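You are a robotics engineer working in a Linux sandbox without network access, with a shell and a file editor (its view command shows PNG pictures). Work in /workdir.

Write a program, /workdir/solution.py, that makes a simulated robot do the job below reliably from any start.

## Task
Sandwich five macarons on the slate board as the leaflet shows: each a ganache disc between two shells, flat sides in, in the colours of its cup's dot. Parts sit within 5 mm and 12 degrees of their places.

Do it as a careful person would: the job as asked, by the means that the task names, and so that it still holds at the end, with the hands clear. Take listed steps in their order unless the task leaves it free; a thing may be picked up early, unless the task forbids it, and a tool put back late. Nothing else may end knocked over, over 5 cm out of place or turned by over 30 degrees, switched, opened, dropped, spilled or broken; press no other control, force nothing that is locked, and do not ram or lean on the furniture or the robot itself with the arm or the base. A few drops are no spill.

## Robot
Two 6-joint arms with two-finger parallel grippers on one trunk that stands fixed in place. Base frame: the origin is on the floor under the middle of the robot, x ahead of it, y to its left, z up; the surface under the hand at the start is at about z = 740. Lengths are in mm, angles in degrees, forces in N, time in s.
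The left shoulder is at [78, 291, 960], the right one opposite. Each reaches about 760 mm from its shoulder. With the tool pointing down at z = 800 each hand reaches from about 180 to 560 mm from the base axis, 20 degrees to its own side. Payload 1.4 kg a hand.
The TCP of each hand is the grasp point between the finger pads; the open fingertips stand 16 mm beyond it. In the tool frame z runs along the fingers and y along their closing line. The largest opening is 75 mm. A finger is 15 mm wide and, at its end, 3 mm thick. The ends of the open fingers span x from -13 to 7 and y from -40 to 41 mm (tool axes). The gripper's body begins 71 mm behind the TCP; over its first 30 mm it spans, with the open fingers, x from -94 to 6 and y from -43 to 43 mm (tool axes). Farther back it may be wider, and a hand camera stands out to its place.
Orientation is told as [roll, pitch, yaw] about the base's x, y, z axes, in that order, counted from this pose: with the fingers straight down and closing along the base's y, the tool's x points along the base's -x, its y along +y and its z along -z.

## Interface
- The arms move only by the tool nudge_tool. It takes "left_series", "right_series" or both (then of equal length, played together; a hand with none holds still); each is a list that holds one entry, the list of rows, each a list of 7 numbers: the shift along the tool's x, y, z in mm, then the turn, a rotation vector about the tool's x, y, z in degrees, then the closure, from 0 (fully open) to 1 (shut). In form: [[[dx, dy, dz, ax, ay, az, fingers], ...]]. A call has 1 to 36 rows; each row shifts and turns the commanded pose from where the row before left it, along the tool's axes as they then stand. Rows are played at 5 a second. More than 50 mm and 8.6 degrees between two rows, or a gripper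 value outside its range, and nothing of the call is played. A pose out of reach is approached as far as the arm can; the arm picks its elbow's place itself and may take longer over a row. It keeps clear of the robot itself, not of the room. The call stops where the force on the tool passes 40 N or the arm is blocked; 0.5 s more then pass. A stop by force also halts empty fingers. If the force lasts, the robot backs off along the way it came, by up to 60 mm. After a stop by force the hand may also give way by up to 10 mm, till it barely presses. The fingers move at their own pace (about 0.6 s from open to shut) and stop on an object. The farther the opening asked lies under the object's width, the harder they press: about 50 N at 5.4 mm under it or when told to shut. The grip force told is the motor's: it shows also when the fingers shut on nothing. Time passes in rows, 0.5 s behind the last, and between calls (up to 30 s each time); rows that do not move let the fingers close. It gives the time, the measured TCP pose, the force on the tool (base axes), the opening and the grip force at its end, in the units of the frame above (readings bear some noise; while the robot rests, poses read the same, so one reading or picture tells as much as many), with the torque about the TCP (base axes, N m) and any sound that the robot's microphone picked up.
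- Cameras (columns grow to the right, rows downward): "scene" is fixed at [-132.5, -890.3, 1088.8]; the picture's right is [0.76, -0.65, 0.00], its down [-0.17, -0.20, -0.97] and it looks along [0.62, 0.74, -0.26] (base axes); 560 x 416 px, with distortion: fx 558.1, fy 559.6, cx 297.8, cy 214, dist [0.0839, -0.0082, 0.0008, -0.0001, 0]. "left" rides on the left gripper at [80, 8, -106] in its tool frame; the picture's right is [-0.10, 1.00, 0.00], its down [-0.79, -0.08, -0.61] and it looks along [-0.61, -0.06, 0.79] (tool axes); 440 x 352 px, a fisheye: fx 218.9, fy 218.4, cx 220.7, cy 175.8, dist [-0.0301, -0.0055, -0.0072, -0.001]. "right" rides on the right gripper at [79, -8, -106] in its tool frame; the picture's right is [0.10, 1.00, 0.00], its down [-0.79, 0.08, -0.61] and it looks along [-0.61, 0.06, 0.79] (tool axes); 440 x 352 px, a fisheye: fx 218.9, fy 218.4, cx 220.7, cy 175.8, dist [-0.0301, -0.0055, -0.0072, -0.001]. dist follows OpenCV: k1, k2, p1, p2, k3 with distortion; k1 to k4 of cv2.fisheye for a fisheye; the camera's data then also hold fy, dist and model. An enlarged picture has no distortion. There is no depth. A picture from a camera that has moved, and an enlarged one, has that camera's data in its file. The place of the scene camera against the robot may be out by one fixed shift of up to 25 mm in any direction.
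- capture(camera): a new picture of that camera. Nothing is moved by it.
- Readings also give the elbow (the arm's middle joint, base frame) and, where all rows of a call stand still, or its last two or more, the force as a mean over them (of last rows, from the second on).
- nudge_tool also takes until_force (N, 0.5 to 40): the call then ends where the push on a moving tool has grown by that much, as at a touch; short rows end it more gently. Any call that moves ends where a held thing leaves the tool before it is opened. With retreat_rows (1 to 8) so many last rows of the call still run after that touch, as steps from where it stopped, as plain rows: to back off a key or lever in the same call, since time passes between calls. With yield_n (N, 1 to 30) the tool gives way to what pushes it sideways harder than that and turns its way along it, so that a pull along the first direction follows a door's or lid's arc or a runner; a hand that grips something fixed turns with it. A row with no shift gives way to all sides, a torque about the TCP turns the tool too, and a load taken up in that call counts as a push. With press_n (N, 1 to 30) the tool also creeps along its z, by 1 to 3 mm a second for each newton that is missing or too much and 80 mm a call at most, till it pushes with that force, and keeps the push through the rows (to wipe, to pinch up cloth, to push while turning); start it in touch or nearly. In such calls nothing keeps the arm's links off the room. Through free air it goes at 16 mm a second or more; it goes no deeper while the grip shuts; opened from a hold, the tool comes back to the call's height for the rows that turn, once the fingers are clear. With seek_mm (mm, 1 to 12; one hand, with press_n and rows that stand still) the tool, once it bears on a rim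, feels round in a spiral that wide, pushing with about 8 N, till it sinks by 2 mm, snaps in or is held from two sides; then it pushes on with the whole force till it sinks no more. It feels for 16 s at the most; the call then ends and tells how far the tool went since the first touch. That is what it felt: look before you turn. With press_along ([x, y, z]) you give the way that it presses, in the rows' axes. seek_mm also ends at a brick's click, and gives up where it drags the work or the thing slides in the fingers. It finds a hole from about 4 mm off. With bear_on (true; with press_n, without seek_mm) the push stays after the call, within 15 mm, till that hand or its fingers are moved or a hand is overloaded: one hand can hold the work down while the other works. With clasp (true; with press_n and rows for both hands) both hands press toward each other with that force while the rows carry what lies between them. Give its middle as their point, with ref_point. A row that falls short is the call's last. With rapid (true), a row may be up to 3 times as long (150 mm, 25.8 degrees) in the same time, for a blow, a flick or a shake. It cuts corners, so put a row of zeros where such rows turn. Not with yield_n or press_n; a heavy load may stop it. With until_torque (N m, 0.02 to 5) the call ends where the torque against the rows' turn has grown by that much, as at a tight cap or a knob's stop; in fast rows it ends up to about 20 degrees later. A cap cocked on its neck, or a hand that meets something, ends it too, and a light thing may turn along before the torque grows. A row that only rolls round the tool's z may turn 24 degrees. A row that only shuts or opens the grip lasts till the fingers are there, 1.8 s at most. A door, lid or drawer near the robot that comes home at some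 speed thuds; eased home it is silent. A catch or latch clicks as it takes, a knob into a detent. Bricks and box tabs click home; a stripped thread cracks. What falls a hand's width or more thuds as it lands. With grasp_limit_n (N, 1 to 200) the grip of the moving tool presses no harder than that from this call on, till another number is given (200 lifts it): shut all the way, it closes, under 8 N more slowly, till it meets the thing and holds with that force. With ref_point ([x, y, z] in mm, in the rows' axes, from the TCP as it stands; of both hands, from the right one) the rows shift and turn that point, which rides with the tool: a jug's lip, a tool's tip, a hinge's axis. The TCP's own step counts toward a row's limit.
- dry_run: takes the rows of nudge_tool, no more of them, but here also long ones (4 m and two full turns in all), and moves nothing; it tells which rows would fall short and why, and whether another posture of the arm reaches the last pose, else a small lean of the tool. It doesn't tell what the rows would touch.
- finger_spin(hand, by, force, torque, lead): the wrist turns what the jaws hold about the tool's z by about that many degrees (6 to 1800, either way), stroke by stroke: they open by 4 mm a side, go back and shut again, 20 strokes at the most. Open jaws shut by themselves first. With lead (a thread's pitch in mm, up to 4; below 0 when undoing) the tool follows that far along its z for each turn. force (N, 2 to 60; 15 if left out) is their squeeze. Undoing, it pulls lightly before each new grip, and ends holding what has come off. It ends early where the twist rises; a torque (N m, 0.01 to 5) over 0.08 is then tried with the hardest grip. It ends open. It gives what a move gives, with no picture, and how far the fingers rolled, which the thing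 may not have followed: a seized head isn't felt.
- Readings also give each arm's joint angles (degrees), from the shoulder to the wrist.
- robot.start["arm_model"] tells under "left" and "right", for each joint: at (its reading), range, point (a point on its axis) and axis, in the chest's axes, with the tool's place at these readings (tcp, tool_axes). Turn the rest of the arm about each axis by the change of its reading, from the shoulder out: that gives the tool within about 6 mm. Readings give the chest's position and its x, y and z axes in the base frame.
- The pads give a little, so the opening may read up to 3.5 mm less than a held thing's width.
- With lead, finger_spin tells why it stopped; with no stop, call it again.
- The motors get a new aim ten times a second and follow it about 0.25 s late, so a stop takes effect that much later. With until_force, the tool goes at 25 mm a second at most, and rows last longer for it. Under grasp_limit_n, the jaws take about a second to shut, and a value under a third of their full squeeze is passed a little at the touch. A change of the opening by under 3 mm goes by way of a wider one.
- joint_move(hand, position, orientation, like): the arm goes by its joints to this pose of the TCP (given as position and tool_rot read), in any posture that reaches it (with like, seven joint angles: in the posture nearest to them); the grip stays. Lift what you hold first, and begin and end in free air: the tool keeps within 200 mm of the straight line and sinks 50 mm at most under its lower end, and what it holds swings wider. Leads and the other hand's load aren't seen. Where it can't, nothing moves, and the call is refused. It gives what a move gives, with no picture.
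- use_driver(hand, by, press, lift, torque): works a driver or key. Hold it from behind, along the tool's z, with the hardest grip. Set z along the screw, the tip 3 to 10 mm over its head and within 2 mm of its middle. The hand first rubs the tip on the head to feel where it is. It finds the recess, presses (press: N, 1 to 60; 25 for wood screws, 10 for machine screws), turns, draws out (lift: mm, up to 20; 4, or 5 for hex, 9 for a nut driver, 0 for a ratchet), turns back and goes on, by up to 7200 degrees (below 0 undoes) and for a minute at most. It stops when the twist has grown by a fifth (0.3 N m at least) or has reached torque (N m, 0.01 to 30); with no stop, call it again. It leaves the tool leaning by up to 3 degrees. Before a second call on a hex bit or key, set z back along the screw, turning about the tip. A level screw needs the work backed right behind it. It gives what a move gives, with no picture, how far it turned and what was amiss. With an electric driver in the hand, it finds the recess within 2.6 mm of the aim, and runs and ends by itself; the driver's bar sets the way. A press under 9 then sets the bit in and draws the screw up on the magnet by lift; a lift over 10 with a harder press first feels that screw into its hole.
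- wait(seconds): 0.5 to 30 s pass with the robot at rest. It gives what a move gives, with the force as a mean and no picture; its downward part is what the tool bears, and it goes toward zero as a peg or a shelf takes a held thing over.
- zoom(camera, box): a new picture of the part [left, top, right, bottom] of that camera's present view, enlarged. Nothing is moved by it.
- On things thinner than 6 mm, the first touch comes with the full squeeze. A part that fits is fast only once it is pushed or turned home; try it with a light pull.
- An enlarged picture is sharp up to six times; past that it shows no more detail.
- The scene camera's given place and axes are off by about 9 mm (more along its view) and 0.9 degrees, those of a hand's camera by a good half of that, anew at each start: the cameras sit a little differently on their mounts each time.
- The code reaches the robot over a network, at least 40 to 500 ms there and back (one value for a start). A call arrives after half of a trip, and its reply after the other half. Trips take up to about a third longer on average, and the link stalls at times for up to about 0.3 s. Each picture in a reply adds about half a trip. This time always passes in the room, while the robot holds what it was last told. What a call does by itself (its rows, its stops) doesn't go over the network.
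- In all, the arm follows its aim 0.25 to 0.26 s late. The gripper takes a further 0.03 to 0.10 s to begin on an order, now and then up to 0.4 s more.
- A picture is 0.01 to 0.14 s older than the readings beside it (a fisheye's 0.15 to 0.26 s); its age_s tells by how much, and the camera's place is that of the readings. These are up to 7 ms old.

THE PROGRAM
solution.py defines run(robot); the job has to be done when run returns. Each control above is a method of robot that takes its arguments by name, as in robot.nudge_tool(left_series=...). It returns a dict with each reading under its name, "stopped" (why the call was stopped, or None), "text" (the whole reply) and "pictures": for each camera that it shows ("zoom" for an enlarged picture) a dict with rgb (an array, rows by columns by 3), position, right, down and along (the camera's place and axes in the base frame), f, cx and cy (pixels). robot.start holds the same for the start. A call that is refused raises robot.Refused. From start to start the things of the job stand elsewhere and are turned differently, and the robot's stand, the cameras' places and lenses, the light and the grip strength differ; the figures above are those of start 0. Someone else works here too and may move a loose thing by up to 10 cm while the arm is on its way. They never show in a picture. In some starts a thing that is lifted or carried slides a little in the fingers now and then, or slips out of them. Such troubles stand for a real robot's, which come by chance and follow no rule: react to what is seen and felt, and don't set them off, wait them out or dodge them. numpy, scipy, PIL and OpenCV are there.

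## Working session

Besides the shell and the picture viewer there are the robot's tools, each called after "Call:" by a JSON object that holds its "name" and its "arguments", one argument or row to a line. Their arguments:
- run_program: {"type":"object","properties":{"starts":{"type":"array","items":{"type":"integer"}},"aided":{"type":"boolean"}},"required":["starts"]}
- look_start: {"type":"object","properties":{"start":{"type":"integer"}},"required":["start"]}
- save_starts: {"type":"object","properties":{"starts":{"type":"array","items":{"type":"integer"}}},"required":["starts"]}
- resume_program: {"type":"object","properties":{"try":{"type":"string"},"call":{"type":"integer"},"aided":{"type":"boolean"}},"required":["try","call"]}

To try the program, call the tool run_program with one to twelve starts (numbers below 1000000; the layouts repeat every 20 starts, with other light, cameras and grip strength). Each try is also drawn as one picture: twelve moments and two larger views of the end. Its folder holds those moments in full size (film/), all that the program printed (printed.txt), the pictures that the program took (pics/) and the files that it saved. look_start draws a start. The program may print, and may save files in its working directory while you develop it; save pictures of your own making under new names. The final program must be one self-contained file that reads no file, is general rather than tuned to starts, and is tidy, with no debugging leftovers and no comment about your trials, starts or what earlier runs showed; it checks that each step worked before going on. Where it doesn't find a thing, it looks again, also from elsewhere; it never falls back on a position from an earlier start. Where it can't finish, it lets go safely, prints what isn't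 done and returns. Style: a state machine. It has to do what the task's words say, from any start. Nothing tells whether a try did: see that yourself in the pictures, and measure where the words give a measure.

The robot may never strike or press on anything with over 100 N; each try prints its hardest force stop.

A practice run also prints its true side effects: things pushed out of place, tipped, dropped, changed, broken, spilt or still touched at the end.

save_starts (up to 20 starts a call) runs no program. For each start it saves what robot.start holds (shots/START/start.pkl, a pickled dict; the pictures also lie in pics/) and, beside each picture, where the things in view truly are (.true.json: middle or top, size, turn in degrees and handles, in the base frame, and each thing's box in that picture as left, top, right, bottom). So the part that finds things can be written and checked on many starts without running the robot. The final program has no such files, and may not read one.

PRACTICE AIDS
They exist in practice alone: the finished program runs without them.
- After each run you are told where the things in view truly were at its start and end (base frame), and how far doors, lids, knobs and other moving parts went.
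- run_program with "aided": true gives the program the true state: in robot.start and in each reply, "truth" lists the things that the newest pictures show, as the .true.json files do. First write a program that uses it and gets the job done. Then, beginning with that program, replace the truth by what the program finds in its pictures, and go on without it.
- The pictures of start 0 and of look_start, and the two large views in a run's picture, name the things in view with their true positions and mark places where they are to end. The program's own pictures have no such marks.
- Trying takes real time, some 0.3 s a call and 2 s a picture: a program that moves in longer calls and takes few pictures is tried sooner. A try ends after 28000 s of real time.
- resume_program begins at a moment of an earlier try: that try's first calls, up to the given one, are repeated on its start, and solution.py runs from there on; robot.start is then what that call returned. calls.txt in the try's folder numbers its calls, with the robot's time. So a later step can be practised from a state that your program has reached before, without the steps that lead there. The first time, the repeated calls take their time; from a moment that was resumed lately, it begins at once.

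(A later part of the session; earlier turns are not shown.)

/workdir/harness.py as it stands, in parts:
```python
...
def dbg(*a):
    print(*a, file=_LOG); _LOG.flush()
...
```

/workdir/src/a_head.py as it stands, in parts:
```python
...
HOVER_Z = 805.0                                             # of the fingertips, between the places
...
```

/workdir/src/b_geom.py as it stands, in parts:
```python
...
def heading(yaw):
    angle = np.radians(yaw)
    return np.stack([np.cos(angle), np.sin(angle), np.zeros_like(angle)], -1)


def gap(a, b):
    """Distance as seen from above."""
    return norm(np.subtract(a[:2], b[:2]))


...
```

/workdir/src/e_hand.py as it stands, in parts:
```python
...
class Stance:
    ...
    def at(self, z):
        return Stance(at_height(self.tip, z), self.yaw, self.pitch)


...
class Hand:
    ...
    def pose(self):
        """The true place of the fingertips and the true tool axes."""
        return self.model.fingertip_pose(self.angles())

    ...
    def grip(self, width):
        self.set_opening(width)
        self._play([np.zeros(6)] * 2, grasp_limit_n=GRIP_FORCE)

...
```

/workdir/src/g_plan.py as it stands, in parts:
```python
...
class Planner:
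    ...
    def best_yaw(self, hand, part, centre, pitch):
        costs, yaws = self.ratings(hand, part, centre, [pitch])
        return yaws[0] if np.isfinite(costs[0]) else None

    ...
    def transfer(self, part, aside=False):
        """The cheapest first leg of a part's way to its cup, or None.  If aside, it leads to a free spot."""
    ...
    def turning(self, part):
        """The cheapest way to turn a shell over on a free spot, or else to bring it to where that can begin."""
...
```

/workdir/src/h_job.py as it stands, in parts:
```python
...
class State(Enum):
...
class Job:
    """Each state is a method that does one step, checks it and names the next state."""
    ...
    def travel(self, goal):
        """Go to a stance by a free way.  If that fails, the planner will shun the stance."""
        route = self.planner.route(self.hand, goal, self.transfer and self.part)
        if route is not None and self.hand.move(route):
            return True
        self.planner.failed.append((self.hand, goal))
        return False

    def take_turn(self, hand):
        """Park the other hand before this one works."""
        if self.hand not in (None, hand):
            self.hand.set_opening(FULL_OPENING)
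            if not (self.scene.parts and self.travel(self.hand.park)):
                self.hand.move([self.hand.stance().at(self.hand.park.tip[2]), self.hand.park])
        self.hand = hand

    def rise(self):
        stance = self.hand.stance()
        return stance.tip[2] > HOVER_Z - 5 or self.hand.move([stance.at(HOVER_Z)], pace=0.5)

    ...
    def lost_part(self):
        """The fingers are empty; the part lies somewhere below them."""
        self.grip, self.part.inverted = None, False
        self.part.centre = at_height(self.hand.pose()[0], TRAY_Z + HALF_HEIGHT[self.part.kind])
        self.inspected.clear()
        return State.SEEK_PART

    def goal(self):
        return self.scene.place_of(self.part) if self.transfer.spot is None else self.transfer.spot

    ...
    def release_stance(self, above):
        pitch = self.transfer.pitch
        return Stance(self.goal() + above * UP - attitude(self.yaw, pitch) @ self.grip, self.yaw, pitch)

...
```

```bash
cd /workdir && cat src/f_scene.py
```

```text
# --------------------------------------------------------------------- scene

@dataclass(eq=False)
class Cup:
    """A cup, the colours that its dot asks for, and the parts in it from the bottom up."""
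    offset: float
    shell: str
    ganache: str
    stack: list = field(default_factory=list)

    def colour_of(self, kind):
        return self.ganache if kind == 'ganache' else self.shell


@dataclass(eq=False)
class Part:
    kind: str
    cup: Cup
    centre: np.ndarray = None
    mark: Mark = None               # while it lies loose and level
    tilt: np.ndarray = None         # while it leans on something
    flat: float = 0.0               # from -1, seen dome up, to 1, seen flat side up
    inverted: bool = False          # known to lie the wrong side up
    colour: np.ndarray = None       # as last seen from close by

    @property
    def name(self):
        return self.cup.colour_of(self.kind)

    @property
    def placed(self):
        return self in self.cup.stack

    @property
    def leans(self):
        return self.tilt is not None

    @property
    def shape(self):
        return TURNED_OVER[self.kind] if self.inverted else self.kind

    @property
    def shows_wrong_side(self):
        return FLAT_UP[self.kind] * self.flat < -SIDE_CLEAR

    def __str__(self):
        return f'{self.name} ' + ('ganache' if self.kind == 'ganache' else f'{self.kind} shell')

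    def put_at(self, centre):
        self.centre, self.mark, self.tilt = centre, Mark(at_height(centre, 0)), None

    def note_side(self, view):
        """Weigh what this picture tells of a shell's upper side against what was thought of it."""
        if self.kind != 'ganache':
            self.flat = float(np.clip(0.4 * self.flat + flatness(view, self.centre, self.colour), -1, 1))

    def swap_with(self, other):
        self.centre, other.centre = other.centre, self.centre
        self.mark, other.mark = other.mark, self.mark
        self.flat, other.flat = 0.0, self.flat


def on_mark(mark, spot):
    """A spot of a mark's own frame in the base frame."""
    return mark.centre + spot @ turn(mark.yaw * UP).T


def off_mark(mark, point):
    """A point of the base frame in a mark's own frame."""
    return (point - mark.centre) @ turn(mark.yaw * UP)


def board_spot(sort, offset):
    """A rim's or a dot's place in the board's frame, whose x axis runs through the cups."""
    return np.array([offset, -DOT_OFFSET if sort == 'dot' else 0.0, USUAL_Z[sort]])


def overlay(pairs, tolerance, allowed=lambda shift, yaw: 0.0):
    """The level motion that takes the most first points of these pairs onto their second points.

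    Gives it as a mark, with the indexes of the pairs that it fits.  allowed rates the motions."""
    if len(pairs) < 2:
        return None, []
    a, b = (np.array([complex(*pair[k][:2]) for pair in pairs]) for k in (0, 1))
    i, j = np.triu_indices(len(pairs), 1)
    usable = (np.abs(a[i] - a[j]) > 30) & (np.abs(np.abs(a[i] - a[j]) - np.abs(b[i] - b[j])) < tolerance)
    i, j = i[usable], j[usable]
    spin = np.exp(1j * np.angle((b[i] - b[j]) / (a[i] - a[j])))
    moved = (a - (a[i] + a[j])[:, None] / 2) * spin[:, None] + (b[i] + b[j])[:, None] / 2
    votes = np.maximum(1 - (np.abs(moved - b) / tolerance) ** 2, 0).sum(1)
    votes = votes + allowed(np.abs(moved - a).mean(1), np.degrees(np.angle(spin)))
    if not len(votes) or votes.max() < 1:
        return None, []
    fits = np.nonzero(np.abs(moved[votes.argmax()] - b) < tolerance)[0]
    a, b = a[fits], b[fits]
    spin = np.exp(1j * np.angle(np.sum((b - b.mean()) * np.conj(a - a.mean()))))
    shift = b.mean() - a.mean() * spin
    return Mark(np.array([shift.real, shift.imag, 0.0]), float(np.degrees(np.angle(spin)))), fits


def gather(views, slack):
    """Sort the blobs of these views into things: a mark for each, with its (view, blob) finds."""
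    things = {}
    for view in views:
        blobs = find_blobs(view, slack)
        pairs = [(blob, mark) for blob in blobs for mark, ((_, first), *_) in things.items()
                 if blob.sort == first.sort and akin(blob.colour, first.colour)
                 and gap(blob.centre, mark.centre) < 300 * slack]
        motion, _ = overlay([(blob.centre, mark.centre) for blob, mark in pairs], 60 * slack,
                            lambda shift, yaw: -shift / 40 - np.abs(yaw) / 8)
        view.sightings = []
        for blob in blobs:
            place = at_height(blob.centre if motion is None else on_mark(motion, blob.centre), 0)
            near = [mark for other, mark in pairs if other is blob and gap(place, mark.centre) < 70 * slack]
            mark = min(near, key=lambda m: gap(place, m.centre), default=Mark(place))
            things.setdefault(mark, []).append((view, blob))
            view.sightings.append(rough_sighting(view, blob, mark))
    return things


def find_leaflet(views):
    """The middle of the leaflet's lower edge and the way its back faces: a light sheet's width on the dark table."""
    step = 3.0
    xs, ys = np.arange(200, 800, step), np.arange(-700, 350, step)
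    plane = np.stack(np.broadcast_arrays(xs, ys[:, None], TABLE_Z), -1)
    layers = []
    for view in views:
        pixels = view.pixels(plane)
        dark = 0.3 * np.percentile(view.rgb, 97)
        layers.append((np.log(np.maximum(view.colours(pixels).mean(2), dark)).astype(np.float32),
                       np.pad(view.shows(pixels)[4:-4, 4:-4], 4).astype(np.float32)))
    width = int(2 * LEAFLET_HALF_WIDTH / step)
    best, middle = (0.45, None), np.array([len(xs), len(ys)]) / 2
    for yaw in range(-36, 37, 2):
        warp = cv2.getRotationMatrix2D(middle, yaw, 1)
        rise, seen = 0, 0.05
        for layer in layers:
            light, shown = (cv2.warpAffine(image, warp, (len(xs), len(ys))) for image in layer)
            both = cv2.erode(shown, np.ones((1, 9)), borderValue=0) > 0.99
            change = cv2.blur(np.roll(light, -2, 1) - np.roll(light, 2, 1), (3, 1))
            rise, seen = rise + np.clip(change / 0.6, 0, 1) * both, seen + both
        edge = (rise / seen).astype(np.float32)
        ends = cv2.blur(edge, (1, 12))
        score = cv2.blur(edge, (1, width), borderType=cv2.BORDER_CONSTANT)
        score -= 0.4 * sum(np.roll(ends, way * (width // 2 + 8), 0) for way in (1, -1))
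        row, column = np.unravel_index(score.argmax(), score.shape)
        if score[row, column] > best[0]:
            x, y = cv2.invertAffineTransform(warp) @ [column, row, 1] * step + [xs[0], ys[0]]
            best = score[row, column], Mark(np.array([x, y, 0.0]), float(yaw))
            second = score[:, np.abs(np.arange(len(xs)) - column) > 10].max()  #dbg
    dbg('leaflet', best[1] and ('%.2f %.2f' % (best[0], second), best[1].centre, best[1].yaw))  #dbg
    return best[1]


def is_sound(sighting, view, guess, reach, least_share):
    """Whether an outline fit really found a thing of the right size near the guess."""
    if sighting is None or sighting.share < least_share or sighting.agreement < LEAST_AGREEMENT:
        return False
    centre, surprise = sighting.centre_at(view, guess[2])
    return gap(centre, guess) < 1.6 * reach and abs(surprise) < 5


def looks_like(rgb, name, margin=1.0):
    """Whether no other colour of its sort fits better by more than this margin."""
    rivals = SHELL_COLOURS if name in SHELL_COLOURS else GANACHE_COLOURS
    return unlikeness(rgb, name) < margin + min(2.5, *(unlikeness(rgb, rival) for rival in rivals))


def fit_part(view, kind, guess, reach):
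    """Fit a part's outline as level, unless it fits clearly better when tilted."""
    level = fit_outline(view, kind, guess, reach)
    if level is None or level.agreement > 0.85:
        return level
    tilted = fit_outline(view, kind, guess, reach, slant=6)
    return tilted if tilted and tilted.agreement > level.agreement + 0.1 else level


def sight_part(view, part, reach):
    """The part's sighting near its known place, if its size and colour are right."""
    sighting = fit_part(view, part.shape, part.centre, reach)
    sound = is_sound(sighting, view, part.centre, reach, 0.45) and looks_like(sighting.colour, part.name, 2.6)
    return sighting if sound else None


class Disc:
    """What some pictures tell of a loose disc that has no name yet."""

    def __init__(self, mark, finds):
        finds = sorted(finds, key=lambda find: -find[0].pixels_per_mm(find[1].centre))
        self.view, blob = finds[0]
        self.pixel = self.view.pixels(at_height(mark.centre, USUAL_Z['disc']))
        self.colours = [blob.colour for _, blob in finds[:5]]
        ground = self.view.colour_around(blob.centre, 0.75 * blob.width)
        self.on_dark = ground is not None and ground.mean() < 0.55 * np.percentile(self.view.rgb, 97)
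        self.flat = float(np.clip(sum(self._flatness(*find) for find in finds), -1, 1))

    @staticmethod
    def _flatness(view, blob):
        sighting = fit_outline(view, 'lower', blob.centre, 6)
        if not is_sound(sighting, view, blob.centre, 6, 0.45):
            return 0.0
        return flatness(view, sighting.centre_at(view, blob.centre[2])[0], sighting.colour)

    def centre_at(self, z):
        return self.view.on_plane(self.pixel, z)

    def doubt(self, part, may_have_moved):
        """How much speaks against this being that part.  Glare pales some colours, so the best one counts most."""
        unlike = [unlikeness(colour, part.name) for colour in self.colours]
        way = 0 if part.centre is None else gap(self.centre_at(part.centre[2]), part.centre)
        if way > 20 and not may_have_moved:
            return MOST_DOUBT
        return ((np.mean(unlike) + min(unlike)) / 2 + max(-FLAT_UP[part.kind] * self.flat, 0) * may_have_moved
                + 1 / len(unlike) + min(way / 150, 1))


class Scene:
    """What is known of the leaflet, the board and the parts."""

    def __init__(self):
        self.leaflet = self.board = self.board_mark = None
        self.cups, self.parts = [], []
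        self.free_spots = []
        self.ledges = np.zeros((0, 3))      # points on the trays' edges, where these run close to a part

    def place_of(self, part):
        return on_mark(self.board, np.array([part.cup.offset, 0.0, STACK_Z[part.kind]]))

    def slate_distance(self, points):
        return box_distance(off_mark(self.board, points), *SLATE)

    def is_above_work(self, points, carried):
        """From which of these points a carried part would fall on the slate or on another part."""
        near = [np.linalg.norm((points - part.centre)[:, :2], axis=1) < 45
                for part in self.known_parts() if part is not carried]
        return np.any([self.slate_distance(points * [1, 1, 0]) < 25, *near], 0)

    def ledge_distance(self, points):
        return np.linalg.norm((points[..., None, :] - self.ledges)[..., :2], axis=-1).min(-1, initial=np.inf)

    def note_ledges(self, view, part):
        """Remember a tray's edge that may be in the fingers' way; gives whether it is nearer than was known."""
        known = self.ledge_distance(part.centre)
        if part.centre[2] < SLATE_Z:
            reach = (DIAMETER[part.kind] + OPEN_BY) / 2 + LEDGE_ROOM
            self.ledges = np.vstack([self.ledges, find_ledges(view, part.centre, reach)])
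        return self.ledge_distance(part.centre) < known - 3

    def known_parts(self):
        return [part for part in self.parts if part.centre is not None]

    def twin_of(self, part):
        """The other shell of this one's colour, if it lies loose."""
        twins = (other for other in self.parts if other.name == part.name and other is not part and other.mark)
        return next(twins, None)

    def look_alike(self, part):
        """Another loose part of this kind whose colour fits clearly better what was seen in this one's place."""
        best = min((other for other in self.parts if other.mark and other.kind == part.kind),
                   key=lambda other: unlikeness(part.colour, other.name) - 0.7 * (other is part))
        return None if best is part else best

    def is_upside_down(self, part):
        """Whether a shell may lie the wrong side up for its layer; while its twin isn't known, a doubt is enough."""
        twin, wanted = self.twin_of(part), FLAT_UP[part.kind]
        return wanted * part.flat < 0.5 + 0.6 * min(wanted * twin.flat, 0) if twin else part.shows_wrong_side

    def blocks_a_cup(self, part):
        return part.centre is not None and any(gap(part.centre, self.place_of(other)) < 46 for other in self.parts)

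    def block_out(self, view, but=()):
        view.block_out([(part.kind, part.centre) for part in self.known_parts() if part not in but])

    def _on_table(self, things):
        """Leave out what only seems to lie there: the leaflet's print and the neighbours' things."""
        def plausible(mark):
            behind, aside, _ = off_mark(self.leaflet, mark.centre)
            return abs(aside) < 560 and (behind < 0 or abs(aside) > LEAFLET_HALF_WIDTH)
        return {mark: finds for mark, finds in things.items() if plausible(mark)}

    def read_board(self, things, views):
        """Find the board for the first time, by both its rims and its dots, and read the dots."""
        pairs = [(board_spot(finds[0][1].sort, offset), mark.centre) for offset in CUP_OFFSETS
                 for mark, finds in self._on_table(things).items() if finds[0][1].sort != 'disc']
        board, fits = overlay(pairs, 8)
        spots = {tuple(pairs[i][0]) for i in fits}
        rims = sum(z == RIM_Z for _, _, z in spots)
        if min(rims, len(spots) - rims) < 3 or np.ptp([x for x, _, _ in spots]) < np.ptp(CUP_OFFSETS):
            return False
        rings, cores = [], []
        for offset in CUP_OFFSETS:
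            dot = on_mark(board, board_spot('dot', offset))
            readings = []
            for view in sorted(views, key=lambda v: -v.pixels_per_mm(dot)):
                sighting = fit_outline(view, 'dot', dot, 6)
                if len(readings) < 4 and is_sound(sighting, view, dot, 6, 0.7):
                    readings.append([view.colour_around(sighting.centre(view), radius) for radius in (9.5, 2)])
            readings = [reading for reading in readings if all(colour is not None for colour in reading)]
            if not readings:
                return False
            rings.append([ring for ring, _ in readings])
            cores.append([core for _, core in readings])
        self.cups = [Cup(*cup) for cup in zip(CUP_OFFSETS, name_each(rings, SHELL_COLOURS),
                                              name_each(cores, GANACHE_COLOURS))]
        self.parts = [Part(kind, cup) for kind in LAYERS for cup in self.cups]
        self.board, self.board_mark = board, Mark(board.centre, board.yaw)
        return True

    def find_board(self, view):
        """Look for the board anew, by its rims, its dots and what is stacked on it."""
        view.block_out()
        pairs, coloured = [], []
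        for blob in find_blobs(view, 0.2):
            for cup in self.cups:
                if blob.sort == 'disc' and cup.stack and looks_like(blob.colour, cup.stack[-1].name):
                    top = view.on_plane(view.pixels(blob.centre), cup.stack[-1].centre[2])
                    pairs.append((board_spot('rim', cup.offset), top))
                elif blob.sort == 'rim' or blob.sort == 'dot' and looks_like(blob.colour, cup.shell):
                    pairs.append((board_spot(blob.sort, cup.offset), blob.centre))
                else:
                    continue
                coloured.append(blob.sort != 'rim')
        board, fits = overlay(pairs, 7)
        if len(fits) < 3 or not any(coloured[i] for i in fits):
            return False
        if max(gap(on_mark(board, pairs[i][0]), on_mark(self.board, pairs[i][0])) for i in fits) > 5:
            self._shift_board(board)
            self.board_mark = Mark(board.centre, board.yaw)
        return True

    def _shift_board(self, board):
        for part in self.parts:
            if part.placed:
                part.centre = on_mark(board, off_mark(self.board, part.centre))
        self.board = board

    def support_under(self, disc, part):
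        """The height of what a loose disc lies on: another part, the slate, a light tray or the dark table."""
        for other in sorted(self.known_parts(), key=lambda other: -other.centre[2]):
            z = other.centre[2] + HALF_HEIGHT[other.kind]
            if other is not part and gap(disc.centre_at(z + 5), other.centre) < 20:
                return z
        if self.slate_distance(disc.centre_at(SLATE_Z + 5) - 6 * UP) == 0:
            return SLATE_Z
        return TABLE_Z if disc.on_dark else TRAY_Z

    def find_parts(self, things, wanted):
        """Tell which of these things the wanted parts are; gives those that were found."""
        discs = [Disc(mark, finds) for mark, finds in self._on_table(things).items() if finds[0][1].sort == 'disc']
        parts = wanted + [part for part in self.known_parts() if part not in wanted]
        costs = np.reshape([disc.doubt(part, part in wanted) for part in parts for disc in discs], (len(parts), -1))
        if discs and not self.known_parts():
            costs = costs + self._straying(parts, discs, costs)
        found = []
        for row, column in zip(*linear_sum_assignment(np.minimum(costs, MOST_DOUBT))):
            part, disc = parts[row], discs[column]
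            if part in wanted: dbg('  find', part, disc.centre_at(749), '%.2f %.2f' % (costs[row, column], disc.flat))  #dbg
            if part in wanted and costs[row, column] < MOST_DOUBT:
                support = TRAY_Z if part.centre is None else self.support_under(disc, part)
                part.put_at(disc.centre_at(support + HALF_HEIGHT[part.kind]))
                part.flat, part.colour = disc.flat, disc.colours[0]
                found.append(part)
        return found

    @staticmethod
    def _straying(parts, discs, costs):
        """Further doubt for each part and disc: the shells lie together on one tray, the ganache on another."""
        places = np.array([disc.centre_at(USUAL_Z['disc']) for disc in discs])
        likeliest, fillings = places[costs.argmin(1)], np.array([part.kind == 'ganache' for part in parts])
        middles = np.array([np.median(likeliest[fillings == filling], 0) for filling in fillings])
        return np.clip((np.linalg.norm(places - middles[:, None], axis=-1) - TRAY_REACH) / 60, 0, 2)

    def find_strays(self, view, seen, wanted):
        """Look in a wide picture for this part, and for the others that aren't where they were."""
        view.block_out()
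        strays = [part for part in self.known_parts() if part is wanted or part.mark and part not in seen
                  and view.pixels_per_mm(part.centre) > 0.7 and view.shows(view.ring(part.centre, 24)).all()]
        return wanted in self.find_parts(gather([copy(view)], 0.18), strays)

    def find_leaning(self, view, part):
        """Whether this picture shows the part leaning on something; if so, note where and how."""
        self.block_out(view, but=[part])
        for patch in sorted(find_patches(view, part.colour), key=lambda patch: gap(patch, part.centre))[:3]:
            sighting = fit_leaning(view, part.shape, patch)
            dbg('  leaning', patch, sighting and (sighting.centre(view), sighting.tilt, '%.2f %.2f' % (sighting.share, sighting.agreement), looks_like(sighting.colour, part.name)), true_pose(part))  #dbg
            if (sighting and sighting.share > 0.55 and sighting.agreement > 0.8
                    and (part.leans or norm(sighting.tilt) > LEAST_LEAN) and looks_like(sighting.colour, part.name)
                    and TABLE_Z < sighting.centre(view)[2] < HOVER_Z - 10):
                part.centre, part.mark, part.tilt, part.flat = sighting.centre(view), None, sighting.tilt, 0.0
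                return True
        return False

    def sight(self, view, reach):
        """Measure the board and the parts in a picture, where they are expected."""
        self.block_out(view)
        found = [(sight_part(view, part, reach), part.mark, part.centre[2] * UP)
                 for part in self.parts if part.mark is not None]
        found += [(sight_part(view, top, reach), self.board_mark, off_mark(self.board, top.centre))
                  for cup in self.cups for top in cup.stack[-1:]]
        for cup, sort in itertools.product(self.cups, ('dot', 'rim')):
            spot = board_spot(sort, cup.offset)
            sighting = fit_outline(view, sort, on_mark(self.board, spot), reach)
            if is_sound(sighting, view, on_mark(self.board, spot), reach, 0.3):
                found.append((sighting, self.board_mark, spot))
        view.sightings = [replace(sighting, mark=mark, spot=spot) for sighting, mark, spot in found if sighting]

    def lies_right(self, view, part):
        """Whether this picture shows a part in its place."""
        sighting, place = sight_part(view, part, 5), self.place_of(part)
        dbg('  below', sighting and sighting.centre_at(view, place[2])[0] - place, true_offset(part))  #dbg
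        return sighting is not None and gap(sighting.centre_at(view, place[2])[0], place) < ALLOWED

    def adopt_marks(self):
        self.board = Mark(self.board_mark.centre, self.board_mark.yaw)
        for part in self.parts:
            if part.mark is not None:
                part.centre = at_height(part.mark.centre, part.centre[2])

    def observe(self, hand, view):
        """Learn from a picture taken at work; gives the loose parts that it confirms, and whether the board too."""
        self.sight(view, 5)
        hand.model.learn(view)
        places = [(sighting, sighting.centre_at(view, sighting.spot[2])[0]) for sighting in view.sightings]
        seen = []
        for part, (sighting, centre) in itertools.product(self.parts, places):
            if sighting.mark is part.mark:
                seen.append(part)
                if view.pixels_per_mm(centre) > 1.2:
                    part.centre, part.colour = centre, sighting.colour
                    if gap(centre, part.mark.centre) > 2.5:
                        part.put_at(centre)
        dbg('  obs', ['%s %.1f' % (p.name[:3] + p.kind[0], p.flat) for p in seen], len(places), 'drift', view.drift[3:], 'z', np.array([s.centre(view)[2] - s.spot[2] for s, _ in places]))  #dbg
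        return seen, self._confirm_board(view, [(s.spot, centre) for s, centre in places if s.mark is self.board_mark])

    def _confirm_board(self, view, pairs):
        """Fit the board to pairs of a spot on it and where that was seen."""
        board, fits = overlay(pairs, 2.5)
        if len(fits) < 2 or not self._colours_agree(view, board):
            return False
        misses = np.array([pairs[i][1] - on_mark(self.board_mark, pairs[i][0]) for i in fits])
        dbg('  board', len(fits), 'of', len(pairs), misses.mean(0), misses.std(0))  #dbg
        if np.linalg.norm(misses, axis=1).max() < 3:
            board = Mark(self.board_mark.centre + misses.mean(0) * [1, 1, 0], self.board_mark.yaw)
        elif len(fits) > 2:
            self.board_mark = Mark(board.centre, board.yaw)
        else:
            return False
        self._shift_board(board)
        return True

    def _colours_agree(self, view, board):
        """Guards against taking one cup for its neighbour."""
        colours = [(view.colour_around(on_mark(board, board_spot('dot', cup.offset)), 9.5, SLATE_Z), cup.shell)
                   for cup in self.cups]
        votes = [looks_like(colour, name) for colour, name in colours if colour is not None]
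        return 2 * sum(votes) >= len(votes)
```

```bash
cd /workdir && cat harness.py build.py x_fault.py score.py; ls runs | tail -5
```

```text
# ---- development harness
import pickle as _pickle, time as _time, traceback as _tb
np.set_printoptions(suppress=True, linewidth=200, precision=1)
_LOG = open('log.txt', 'w'); _REC = []
def dbg(*a):
    print(*a, file=_LOG); _LOG.flush()
class Recorder:
    def __init__(s, robot):
        s.robot, s.start, s.Refused = robot, robot.start, robot.Refused
        s.f = open('rec.pkl', 'wb'); _pickle.dump(('start', {}, robot.start), s.f); s.n = 0
    def __getattr__(s, name):
        def call(**kw):
            r = getattr(s.robot, name)(**kw); s.n += 1
            _pickle.dump((name, kw, r), s.f); s.f.flush()
            if r.get('pictures'):
                dbg(' pic', s.n, name, kw.get('camera'))
                TRUTH[:] = r.get('truth') or []
            return r
        return call
TRUTH = []
def true_offset(part):
    B = [t for t in TRUTH if 'slate' in t['name']]
    if not B: return ''
    place = on_mark(Mark(at_height(B[0]['centre'], 0), B[0]['yaw']), np.array([part.cup.offset, 13.5, STACK_Z[part.kind]]))
    T = sorted((t for t in TRUTH if t['name'].startswith(part.name)), key=lambda t: norm(t['centre'] - place))
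    return 'TRUE', T and (T[0]['centre'] - place, T[0]['tilt'])
def true_pose(part):
    T = sorted((t for t in TRUTH if t['name'].startswith(part.name)), key=lambda t: gap(t['centre'], part.centre))
    return 'TRUE', T and (T[0]['centre'], T[0]['tilt'])
_run = run
def run(robot):
    t0 = _time.time(); c0 = _time.process_time()
    try:
        _run(Recorder(robot))
    except Exception:
        dbg(_tb.format_exc()); print(_tb.format_exc()[-600:])
    dbg('real', _time.time() - t0, 'cpu', _time.process_time() - c0, 'ended', _time.ctime())
import glob,sys
src=''.join(open(f).read() for f in sorted(glob.glob('/workdir/src/*.py')))
if len(sys.argv)>1 and sys.argv[1]=='final':
    src=''.join(l for l in src.splitlines(True) if not l.rstrip().endswith('#dbg'))
else:
    src+=''.join(open(f).read() for f in sys.argv[1:])+open('/workdir/harness.py').read()
compile(src,'solution.py','exec'); open('/workdir/solution.py','w').write(src); print(len(src.splitlines()),'lines')


# ---- fault injection (development only)
_carry = Job.carry
def _faulty_carry(self):
    if not hasattr(self, 'rng'):
        self.rng = np.random.default_rng(int(abs(self.robot.start['left_position'][0] * 1e3 + self.robot.start['right_position'][1] * 10)))
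        self.carries = 0
        self.drops = set(self.rng.choice(np.arange(2, 20), 5, replace=False))
        a = self.rng.uniform(0, 360)
        b = Mark(self.scene.board.centre + self.rng.uniform(25, 70) * heading(a), self.scene.board.yaw + self.rng.uniform(-15, 15))
        dbg('  FAULT board', b.centre - self.scene.board.centre, b.yaw - self.scene.board.yaw)
        self.scene.board, self.scene.board_mark = b, Mark(b.centre, b.yaw)
    self.carries += 1
    if self.carries in self.drops:
        self.rise()
        self.yaw = self.planner.best_yaw(self.hand, self.part, self.goal(), self.transfer.pitch)
        route = self.yaw is not None and self.planner.route(self.hand, self.release_stance(0).at(HOVER_Z), self.part)
        if route:
            a, b = ([self.hand.stance()] + route)[-2:]
            f = max(1 - self.rng.uniform(0, 150) / max(gap(a.tip, b.tip), 1), 0)
            self.hand.move(route[:-1] + [Stance(a.tip + f * (b.tip - a.tip), a.yaw + f * (b.yaw - a.yaw), b.pitch)])
            self.hand.grip(48); self.hand.grip(0)
            dbg('  FAULT drop', self.part, self.hand.pose()[0], 'from goal', gap(self.hand.pose()[0], self.goal()))
            return self.lost_part()
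    return _carry(self)
Job.carry = _faulty_carry
# per part: true offset at each stage (aided runs)
from lib import *
import re
np.set_printoptions(precision=1)
def nums(s): return np.array([float(x) for x in re.findall(r'-?\d+\.?\d*',s)])
def offsets(T):
    B=[t for t in T if 'slate' in t['name']]
    if not B: return {}
    M=Mark(at_height(B[0]['centre'],0),B[0]['yaw']); o={}
    for t in T:
        if t['size'][0]<50 and 755<t['centre'][2]<781:
            k='g' if 'ganache' in t['name'] else 'l' if t['tilt']>90 else 'u'
            pl=min((on_mark(M,np.array([x,13.5,0])) for x in CUP_OFFSETS),key=lambda c:gap(c,t['centre']))
            if gap(pl,t['centre'])<25: o[t['name'].split()[0],k]=(np.array(t['centre'])-pl,min(t['tilt'],180-t['tilt']))
    return o
PAIR=dict(green='chocolate',yellow='mango',purple='vanilla',brown='caramel',blue='raspberry')
if __name__=='__main__':
  for run in sys.argv[1:]:
    R=records(run); last={}; first={}; st=None
    for l in open(f'runs/{run}/log.txt'):
        if l.startswith('=='): st=l.split()
        elif l.startswith(' pic'):
            o=offsets(R[int(l.split()[1])][2]['truth']); last.update(o)
            if st[1]=='CHECK' and (st[2],st[3][0]) in o: first.setdefault((st[2],st[3][0]),o[st[2],st[3][0]])
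    f=lambda D,k:'%.1f'%norm(D[k][0][:2]) if k in D else ' - '
    print(run[4:].ljust(8),' | '.join(' '.join(k[1]+f(first,k)+'>'+f(last,k) for k in((s,'l'),(g,'g'),(s,'u'))) for s,g in PAIR.items()))
029_start212
030_start201
030_start212
031_start201
031_start221
```

```bash
cd /workdir && cat > x_lean.py <<'EOF'


# ---- fault injection (development only): leaning drops and forced flips
_carry, _choose = Job.carry, Job.choose
def _setup(self):
    if not hasattr(self, 'rng'):
        self.rng = np.random.default_rng(int(abs(self.robot.start['left_position'][0] * 1e3 + self.robot.start['right_position'][1] * 10)))
        self.done_faults = set()
        self.drop_parts = [self.scene.parts[self.rng.integers(5 * k, 5 * k + 5)] for k in range(3)]
        self.flip_parts = [self.scene.parts[self.rng.integers(10, 15)]]
def _faulty_carry(self):
    _setup(self)
    part = self.part
    if part in self.drop_parts and ('drop', part) not in self.done_faults and self.transfer.spot is None:
        self.done_faults.add(('drop', part))
        self.rise()
        self.yaw = self.planner.best_yaw(self.hand, self.part, self.goal(), self.transfer.pitch)
        if self.yaw is not None:
            s = self.release_stance(0).at(HOVER_Z)
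            a = self.rng.uniform(0, 360); r = self.rng.uniform(18, 45)
            s = replace(s, tip=s.tip + r * heading(a))
            if self.travel(s):
                self.hand.grip(48); self.hand.grip(0)
                dbg('  FAULT drop', self.part, self.hand.pose()[0], 'from goal', gap(self.hand.pose()[0], self.goal()))
                return self.lost_part()
    return _carry(self)
def _faulty_choose(self):
    _setup(self)
    for part in self.flip_parts:
        if all(p.placed for p in self.scene.parts[:10]) and ('flip', part) not in self.done_faults:
            self.done_faults.add(('flip', part))
            # take it at 45 degrees and tip it over: the program has to turn it back
            t = self.planner.turning(part)
            dbg('  FAULT flip', part, t and t.turn_over)
            if t and t.turn_over:
                self.take_turn(t.hand); self.transfer = t
                return State.APPROACH
    return _choose(self)
Job.carry, Job.choose = _faulty_carry, _faulty_choose
EOF
python3 build.py x_lean.py
```

```text
2128 lines
```

Call:
{"name": "run_program", "arguments": {
  "starts": [220,222,223,228,226,227],
  "aided": true
}}

```text
start 220: the program ran to its end; ended at 1026 s after 603 calls; force stops 0; side effects: none; picture: runs/032_start220/film.png
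truly, at the start (base frame, mm): slate board middle [382.0, -238.0, 749.0], turned -107.0 degrees; green shell middle [515.0, 88.0, 749.0], turned 85.0 degrees; chocolate ganache disc middle [464.0, -582.0, 748.0], turned -105.0 degrees; green shell middle [522.0, 156.0, 749.0], turned -95.0 degrees; yellow shell middle [315.0, 108.0, 749.0], turned 85.0 degrees; mango ganache disc middle [401.0, -506.0, 748.0], turned -103.0 degrees; yellow shell middle [322.0, 175.0, 749.0], turned -95.0 degrees; purple shell middle [449.0, 95.0, 749.0], turned 85.0 degrees; vanilla ganache disc middle [399.0, -564.0, 748.0], turned -105.0 degrees; purple shell middle [455.0, 162.0, 749.0], turned -95.0 degrees; brown shell middle [582.0, 82.0, 749.0], turned 85.0 degrees; caramel ganache disc middle [546.0, -535.0, 748.0], turned -105.0 degrees; brown shell middle [589.0, 150.0, 749.0], turned -95.0 degrees; blue shell middle [382.0, 101.0, 749.0], turned 85.0 degrees; raspberry ganache disc middle [481.0, -518.0, 748.0], turned -105.0 degrees; blue shell middle [388.0, 169.0, 749.0], turned -95.0 degrees
truly, at the end (base frame, mm): slate board middle [382.0, -237.0, 749.0], turned -107.0 degrees; green shell middle [434.0, -115.0, 759.0], turned 91.0 degrees; chocolate ganache disc middle [435.0, -115.0, 768.0], turned -43.0 degrees; green shell middle [435.0, -115.0, 778.0], turned -126.0 degrees; yellow shell middle [414.0, -178.0, 759.0], turned 46.0 degrees; mango ganache disc middle [414.0, -177.0, 768.0], turned -53.0 degrees; yellow shell middle [413.0, -177.0, 778.0], turned -179.0 degrees; purple shell middle [395.0, -242.0, 759.0], turned -66.0 degrees; vanilla ganache disc middle [395.0, -241.0, 768.0], turned -140.0 degrees; purple shell middle [395.0, -242.0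, 778.0], turned 113.0 degrees; brown shell middle [375.0, -304.0, 759.0], turned 69.0 degrees; caramel ganache disc middle [376.0, -304.0, 768.0], turned -83.0 degrees; brown shell middle [376.0, -304.0, 778.0], turned -179.0 degrees; blue shell middle [356.0, -367.0, 759.0], turned 17.0 degrees; raspberry ganache disc middle [356.0, -367.0, 768.0], turned -91.0 degrees; blue shell middle [355.0, -369.0, 778.0], turned -163.0 degrees

start 222: the program ran to its end; ended at 1098 s after 722 calls; force stops 0; side effects: none; picture: runs/032_start222/film.png
truly, at the start (base frame, mm): slate board middle [472.0, -213.0, 749.0], turned -85.0 degrees; green shell middle [522.0, 91.0, 749.0], turned 81.0 degrees; chocolate ganache disc middle [480.0, -574.0, 748.0], turned -91.0 degrees; green shell middle [533.0, 158.0, 749.0], turned -99.0 degrees; yellow shell middle [324.0, 122.0, 749.0], turned 81.0 degrees; mango ganache disc middle [414.0, -507.0, 748.0], turned -91.0 degrees; yellow shell middle [334.0, 189.0, 749.0], turned -99.0 degrees; purple shell middle [456.0, 101.0, 749.0], turned 81.0 degrees; vanilla ganache disc middle [413.0, -573.0, 748.0], turned -91.0 degrees; purple shell middle [467.0, 168.0, 749.0], turned -99.0 degrees; brown shell middle [588.0, 80.0, 749.0], turned 81.0 degrees; caramel ganache disc middle [548.0, -509.0, 748.0], turned -91.0 degrees; brown shell middle [599.0, 147.0, 749.0], turned -99.0 degrees; blue shell middle [390.0, 111.0, 749.0], turned 81.0 degrees; raspberry ganache disc middle [474.0, -489.0, 748.0], turned 115.0 degrees; blue shell middle [400.0, 179.0, 749.0], turned -99.0 degrees
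truly, at the end (base frame, mm): slate board middle [472.0, -213.0, 749.0], turned -85.0 degrees; green shell middle [474.0, -80.0, 759.0], turned 47.0 degrees; chocolate ganache disc middle [476.0, -81.0, 768.0], turned -30.0 degrees; green shell middle [474.0, -79.0, 778.0], turned -118.0 degrees; yellow shell middle [480.0, -146.0, 759.0], turned 42.0 degrees; mango ganache disc middle [481.0, -145.0, 768.0], turned -59.0 degrees; yellow shell middle [480.0, -145.0, 778.0], turned -139.0 degrees; purple shell middle [485.0, -211.0, 759.0], turned 47.0 degrees; vanilla ganache disc middle [488.0, -211.0, 768.0], turned -42.0 degrees; purple shell middle [486.0, -211.0, 778.0], turned -151.0 degrees; brown shell middle [491.0, -276.0, 759.0], turned 16.0 degrees; caramel ganache disc middle [490.0, -278.0, 769.0], turned -66.0 degrees; brown shell middle [489.0, -278.0, 778.0], turned 64.0 degrees; blue shell middle [500.0, -344.0, 760.0], turned 24.0 degrees; raspberry ganache disc middle [497.0, -342.0, 769.0], turned 162.0 degrees; blue shell middle [499.0, -344.0, 779.0], turned -165.0 degrees

start 223: the program ran to its end; ended at 773 s after 518 calls; force stops 0; side effects: none; picture: runs/032_start223/film.png
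truly, at the start (base frame, mm): slate board middle [432.0, -184.0, 749.0], turned 83.0 degrees; green shell middle [617.0, 113.0, 749.0], turned 99.0 degrees; chocolate ganache disc middle [448.0, -533.0, 748.0], turned -101.0 degrees; green shell middle [607.0, 180.0, 749.0], turned -81.0 degrees; yellow shell middle [418.0, 83.0, 749.0], turned 99.0 degrees; mango ganache disc middle [394.0, -456.0, 748.0], turned -101.0 degrees; yellow shell middle [408.0, 150.0, 749.0], turned -81.0 degrees; purple shell middle [551.0, 103.0, 749.0], turned 99.0 degrees; vanilla ganache disc middle [382.0, -521.0, 748.0], turned -101.0 degrees; purple shell middle [540.0, 170.0, 749.0], turned -81.0 degrees; brown shell middle [683.0, 123.0, 749.0], turned 99.0 degrees; caramel ganache disc middle [526.0, -480.0, 748.0], turned -101.0 degrees; brown shell middle [673.0, 190.0, 749.0], turned -81.0 degrees; blue shell middle [484.0, 93.0, 749.0], turned 99.0 degrees; raspberry ganache disc middle [467.0, -479.0, 748.0], turned 78.0 degrees; blue shell middle [459.0, 170.0, 749.0], turned 96.0 degrees
truly, at the end (base frame, mm): slate board middle [432.0, -184.0, 749.0], turned 83.0 degrees; green shell middle [404.0, -314.0, 759.0], turned 89.0 degrees; chocolate ganache disc middle [404.0, -315.0, 768.0], turned -72.0 degrees; green shell middle [404.0, -314.0, 778.0], turned -148.0 degrees; yellow shell middle [411.0, -249.0, 759.0], turned 59.0 degrees; mango ganache disc middle [412.0, -249.0, 768.0], turned -68.0 degrees; yellow shell middle [411.0, -248.0, 778.0], turned -125.0 degrees; purple shell middle [419.0, -183.0, 759.0], turned 63.0 degrees; vanilla ganache disc middle [420.0, -183.0, 768.0], turned -49.0 degrees; purple shell middle [418.0, -183.0, 778.0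], turned -64.0 degrees; brown shell middle [426.0, -117.0, 759.0], turned 63.0 degrees; caramel ganache disc middle [427.0, -116.0, 768.0], turned -52.0 degrees; brown shell middle [427.0, -118.0, 778.0], turned -122.0 degrees; blue shell middle [438.0, -54.0, 761.0], turned 71.0 degrees; raspberry ganache disc middle [398.0, -44.0, 754.0], turned 120.0 degrees; blue shell middle [460.0, 170.0, 749.0], turned 96.0 degrees
Not done: the raspberry ganache is not in its place; the raspberry ganache is out of reach.
Not done: the blue upper shell is not in its place; the raspberry ganache is out of reach.

start 228: the program ran to its end; ended at 867 s after 653 calls; force stops 0; side effects: none; picture: runs/032_start228/film.png
truly, at the start (base frame, mm): slate board middle [312.0, -147.0, 749.0], turned -71.0 degrees; green shell middle [467.0, 145.0, 749.0], turned 83.0 degrees; chocolate ganache disc middle [297.0, -542.0, 748.0], turned -90.0 degrees; green shell middle [476.0, 212.0, 749.0], turned -97.0 degrees; yellow shell middle [268.0, 170.0, 749.0], turned 83.0 degrees; mango ganache disc middle [228.0, -490.0, 748.0], turned -94.0 degrees; yellow shell middle [276.0, 237.0, 749.0], turned -97.0 degrees; purple shell middle [401.0, 153.0, 749.0], turned 83.0 degrees; vanilla ganache disc middle [230.0, -542.0, 748.0], turned -90.0 degrees; purple shell middle [409.0, 221.0, 749.0], turned -97.0 degrees; brown shell middle [534.0, 136.0, 749.0], turned 83.0 degrees; caramel ganache disc middle [364.0, -476.0, 748.0], turned -90.0 degrees; brown shell middle [542.0, 204.0, 749.0], turned -97.0 degrees; blue shell middle [334.0, 161.0, 749.0], turned 83.0 degrees; raspberry ganache disc middle [297.0, -476.0, 748.0], turned -90.0 degrees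; blue shell middle [343.0, 229.0, 749.0], turned -97.0 degrees
truly, at the end (base frame, mm): slate board middle [312.0, -147.0, 749.0], turned -71.0 degrees; green shell middle [283.0, -18.0, 759.0], turned 19.0 degrees; chocolate ganache disc middle [282.0, -17.0, 768.0], turned 6.0 degrees; green shell middle [284.0, -19.0, 778.0], turned -140.0 degrees; yellow shell middle [304.0, -81.0, 759.0], turned 66.0 degrees; mango ganache disc middle [304.0, -81.0, 768.0], turned 51.0 degrees; yellow shell middle [304.0, -80.0, 778.0], turned -124.0 degrees; purple shell middle [325.0, -144.0, 760.0], turned 47.0 degrees; vanilla ganache disc middle [322.0, -138.0, 769.0], turned 16.0 degrees; purple shell middle [322.0, -140.0, 778.0], turned -152.0 degrees; brown shell middle [345.0, -206.0, 759.0], turned 27.0 degrees; caramel ganache disc middle [347.0, -206.0, 768.0], turned -40.0 degrees; brown shell middle [347.0, -205.0, 778.0], turned 69.0 degrees; blue shell middle [367.0, -268.0, 759.0], turned 29.0 degrees; raspberry ganache disc middle [366.0, -269.0, 768.0], turned -48.0 degrees; blue shell middle [366.0, -269.0, 778.0], turned -162.0 degrees

start 226: the program ran to its end; ended at 919 s after 600 calls; force stops 0; side effects: none; picture: runs/032_start226/film.png
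truly, at the start (base frame, mm): slate board middle [322.0, -170.0, 749.0], turned 106.0 degrees; green shell middle [547.0, 88.0, 749.0], turned 94.0 degrees; chocolate ganache disc middle [421.0, -598.0, 748.0], turned -91.0 degrees; green shell middle [543.0, 156.0, 749.0], turned -86.0 degrees; yellow shell middle [347.0, 75.0, 749.0], turned 94.0 degrees; mango ganache disc middle [356.0, -530.0, 748.0], turned -91.0 degrees; yellow shell middle [342.0, 143.0, 749.0], turned -86.0 degrees; purple shell middle [481.0, 84.0, 749.0], turned 94.0 degrees; vanilla ganache disc middle [354.0, -596.0, 748.0], turned -91.0 degrees; purple shell middle [476.0, 152.0, 749.0], turned -86.0 degrees; brown shell middle [614.0, 93.0, 749.0], turned 94.0 degrees; caramel ganache disc middle [486.0, -523.0, 748.0], turned 11.0 degrees; brown shell middle [610.0, 161.0, 749.0], turned -86.0 degrees; blue shell middle [414.0, 79.0, 749.0], turned 94.0 degrees; raspberry ganache disc middle [429.0, -523.0, 748.0], turned 90.0 degrees; blue shell middle [409.0, 147.0, 749.0], turned -86.0 degrees
truly, at the end (base frame, mm): slate board middle [323.0, -170.0, 749.0], turned 106.0 degrees; green shell middle [347.0, -300.0, 759.0], turned -43.0 degrees; chocolate ganache disc middle [347.0, -300.0, 768.0], turned -51.0 degrees; green shell middle [348.0, -300.0, 778.0], turned -164.0 degrees; yellow shell middle [328.0, -236.0, 759.0], turned 73.0 degrees; mango ganache disc middle [327.0, -242.0, 768.0], turned -41.0 degrees; yellow shell middle [328.0, -235.0, 778.0], turned -40.0 degrees; purple shell middle [310.0, -173.0, 759.0], turned 87.0 degrees; vanilla ganache disc middle [312.0, -170.0, 769.0], turned -1.0 degrees; purple shell middle [342.0, -202.0, 762.0], turned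 164.0 degrees; brown shell middle [292.0, -109.0, 759.0], turned 37.0 degrees; caramel ganache disc middle [292.0, -110.0, 768.0], turned 113.0 degrees; brown shell middle [292.0, -110.0, 778.0], turned -150.0 degrees; blue shell middle [273.0, -46.0, 759.0], turned 52.0 degrees; raspberry ganache disc middle [273.0, -46.0, 768.0], turned -124.0 degrees; blue shell middle [275.0, -48.0, 778.0], turned -138.0 degrees
Not done: the purple upper shell is not in its place; the purple upper shell is out of reach.

start 227: the program ran to its end; ended at 1162 s after 779 calls; force stops 0; side effects: none; picture: runs/032_start227/film.png
truly, at the start (base frame, mm): slate board middle [418.0, -240.0, 749.0], turned -82.0 degrees; green shell middle [519.0, 93.0, 749.0], turned 92.0 degrees; chocolate ganache disc middle [469.0, -567.0, 748.0], turned -78.0 degrees; green shell middle [516.0, 160.0, 749.0], turned -88.0 degrees; yellow shell middle [318.0, 84.0, 749.0], turned 92.0 degrees; mango ganache disc middle [390.0, -516.0, 748.0], turned -78.0 degrees; yellow shell middle [315.0, 152.0, 749.0], turned -88.0 degrees; purple shell middle [452.0, 90.0, 749.0], turned 92.0 degrees; vanilla ganache disc middle [403.0, -580.0, 748.0], turned -78.0 degrees; purple shell middle [449.0, 158.0, 749.0], turned -88.0 degrees; brown shell middle [586.0, 95.0, 749.0], turned 92.0 degrees; caramel ganache disc middle [521.0, -488.0, 748.0], turned -78.0 degrees; brown shell middle [583.0, 163.0, 749.0], turned -88.0 degrees; blue shell middle [385.0, 87.0, 749.0], turned 92.0 degrees; raspberry ganache disc middle [455.0, -502.0, 748.0], turned -78.0 degrees; blue shell middle [382.0, 155.0, 749.0], turned -88.0 degrees
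truly, at the end (base frame, mm): slate board middle [418.0, -240.0, 749.0], turned -82.0 degrees; green shell middle [413.0, -107.0, 759.0], turned 98.0 degrees; chocolate ganache disc middle [413.0, -106.0, 768.0], turned -18.0 degrees; green shell middle [415.0, -108.0, 778.0], turned -121.0 degrees; yellow shell middle [422.0, -173.0, 759.0], turned 70.0 degrees; mango ganache disc middle [421.0, -171.0, 768.0], turned -27.0 degrees; yellow shell middle [421.0, -172.0, 778.0], turned -129.0 degrees; purple shell middle [432.0, -238.0, 759.0], turned 57.0 degrees; vanilla ganache disc middle [432.0, -237.0, 768.0], turned -30.0 degrees; purple shell middle [431.0, -238.0, 778.0], turned -157.0 degrees; brown shell middle [440.0, -303.0, 759.0], turned 35.0 degrees; caramel ganache disc middle [440.0, -303.0, 768.0], turned -84.0 degrees; brown shell middle [454.0, -500.0, 749.0], turned -150.0 degrees; blue shell middle [450.0, -370.0, 760.0], turned 67.0 degrees; raspberry ganache disc middle [447.0, -368.0, 769.0], turned -118.0 degrees; blue shell middle [451.0, -369.0, 778.0], turned 156.0 degrees
Not done: the brown upper shell is not in its place; the brown upper shell could not be brought there.
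```

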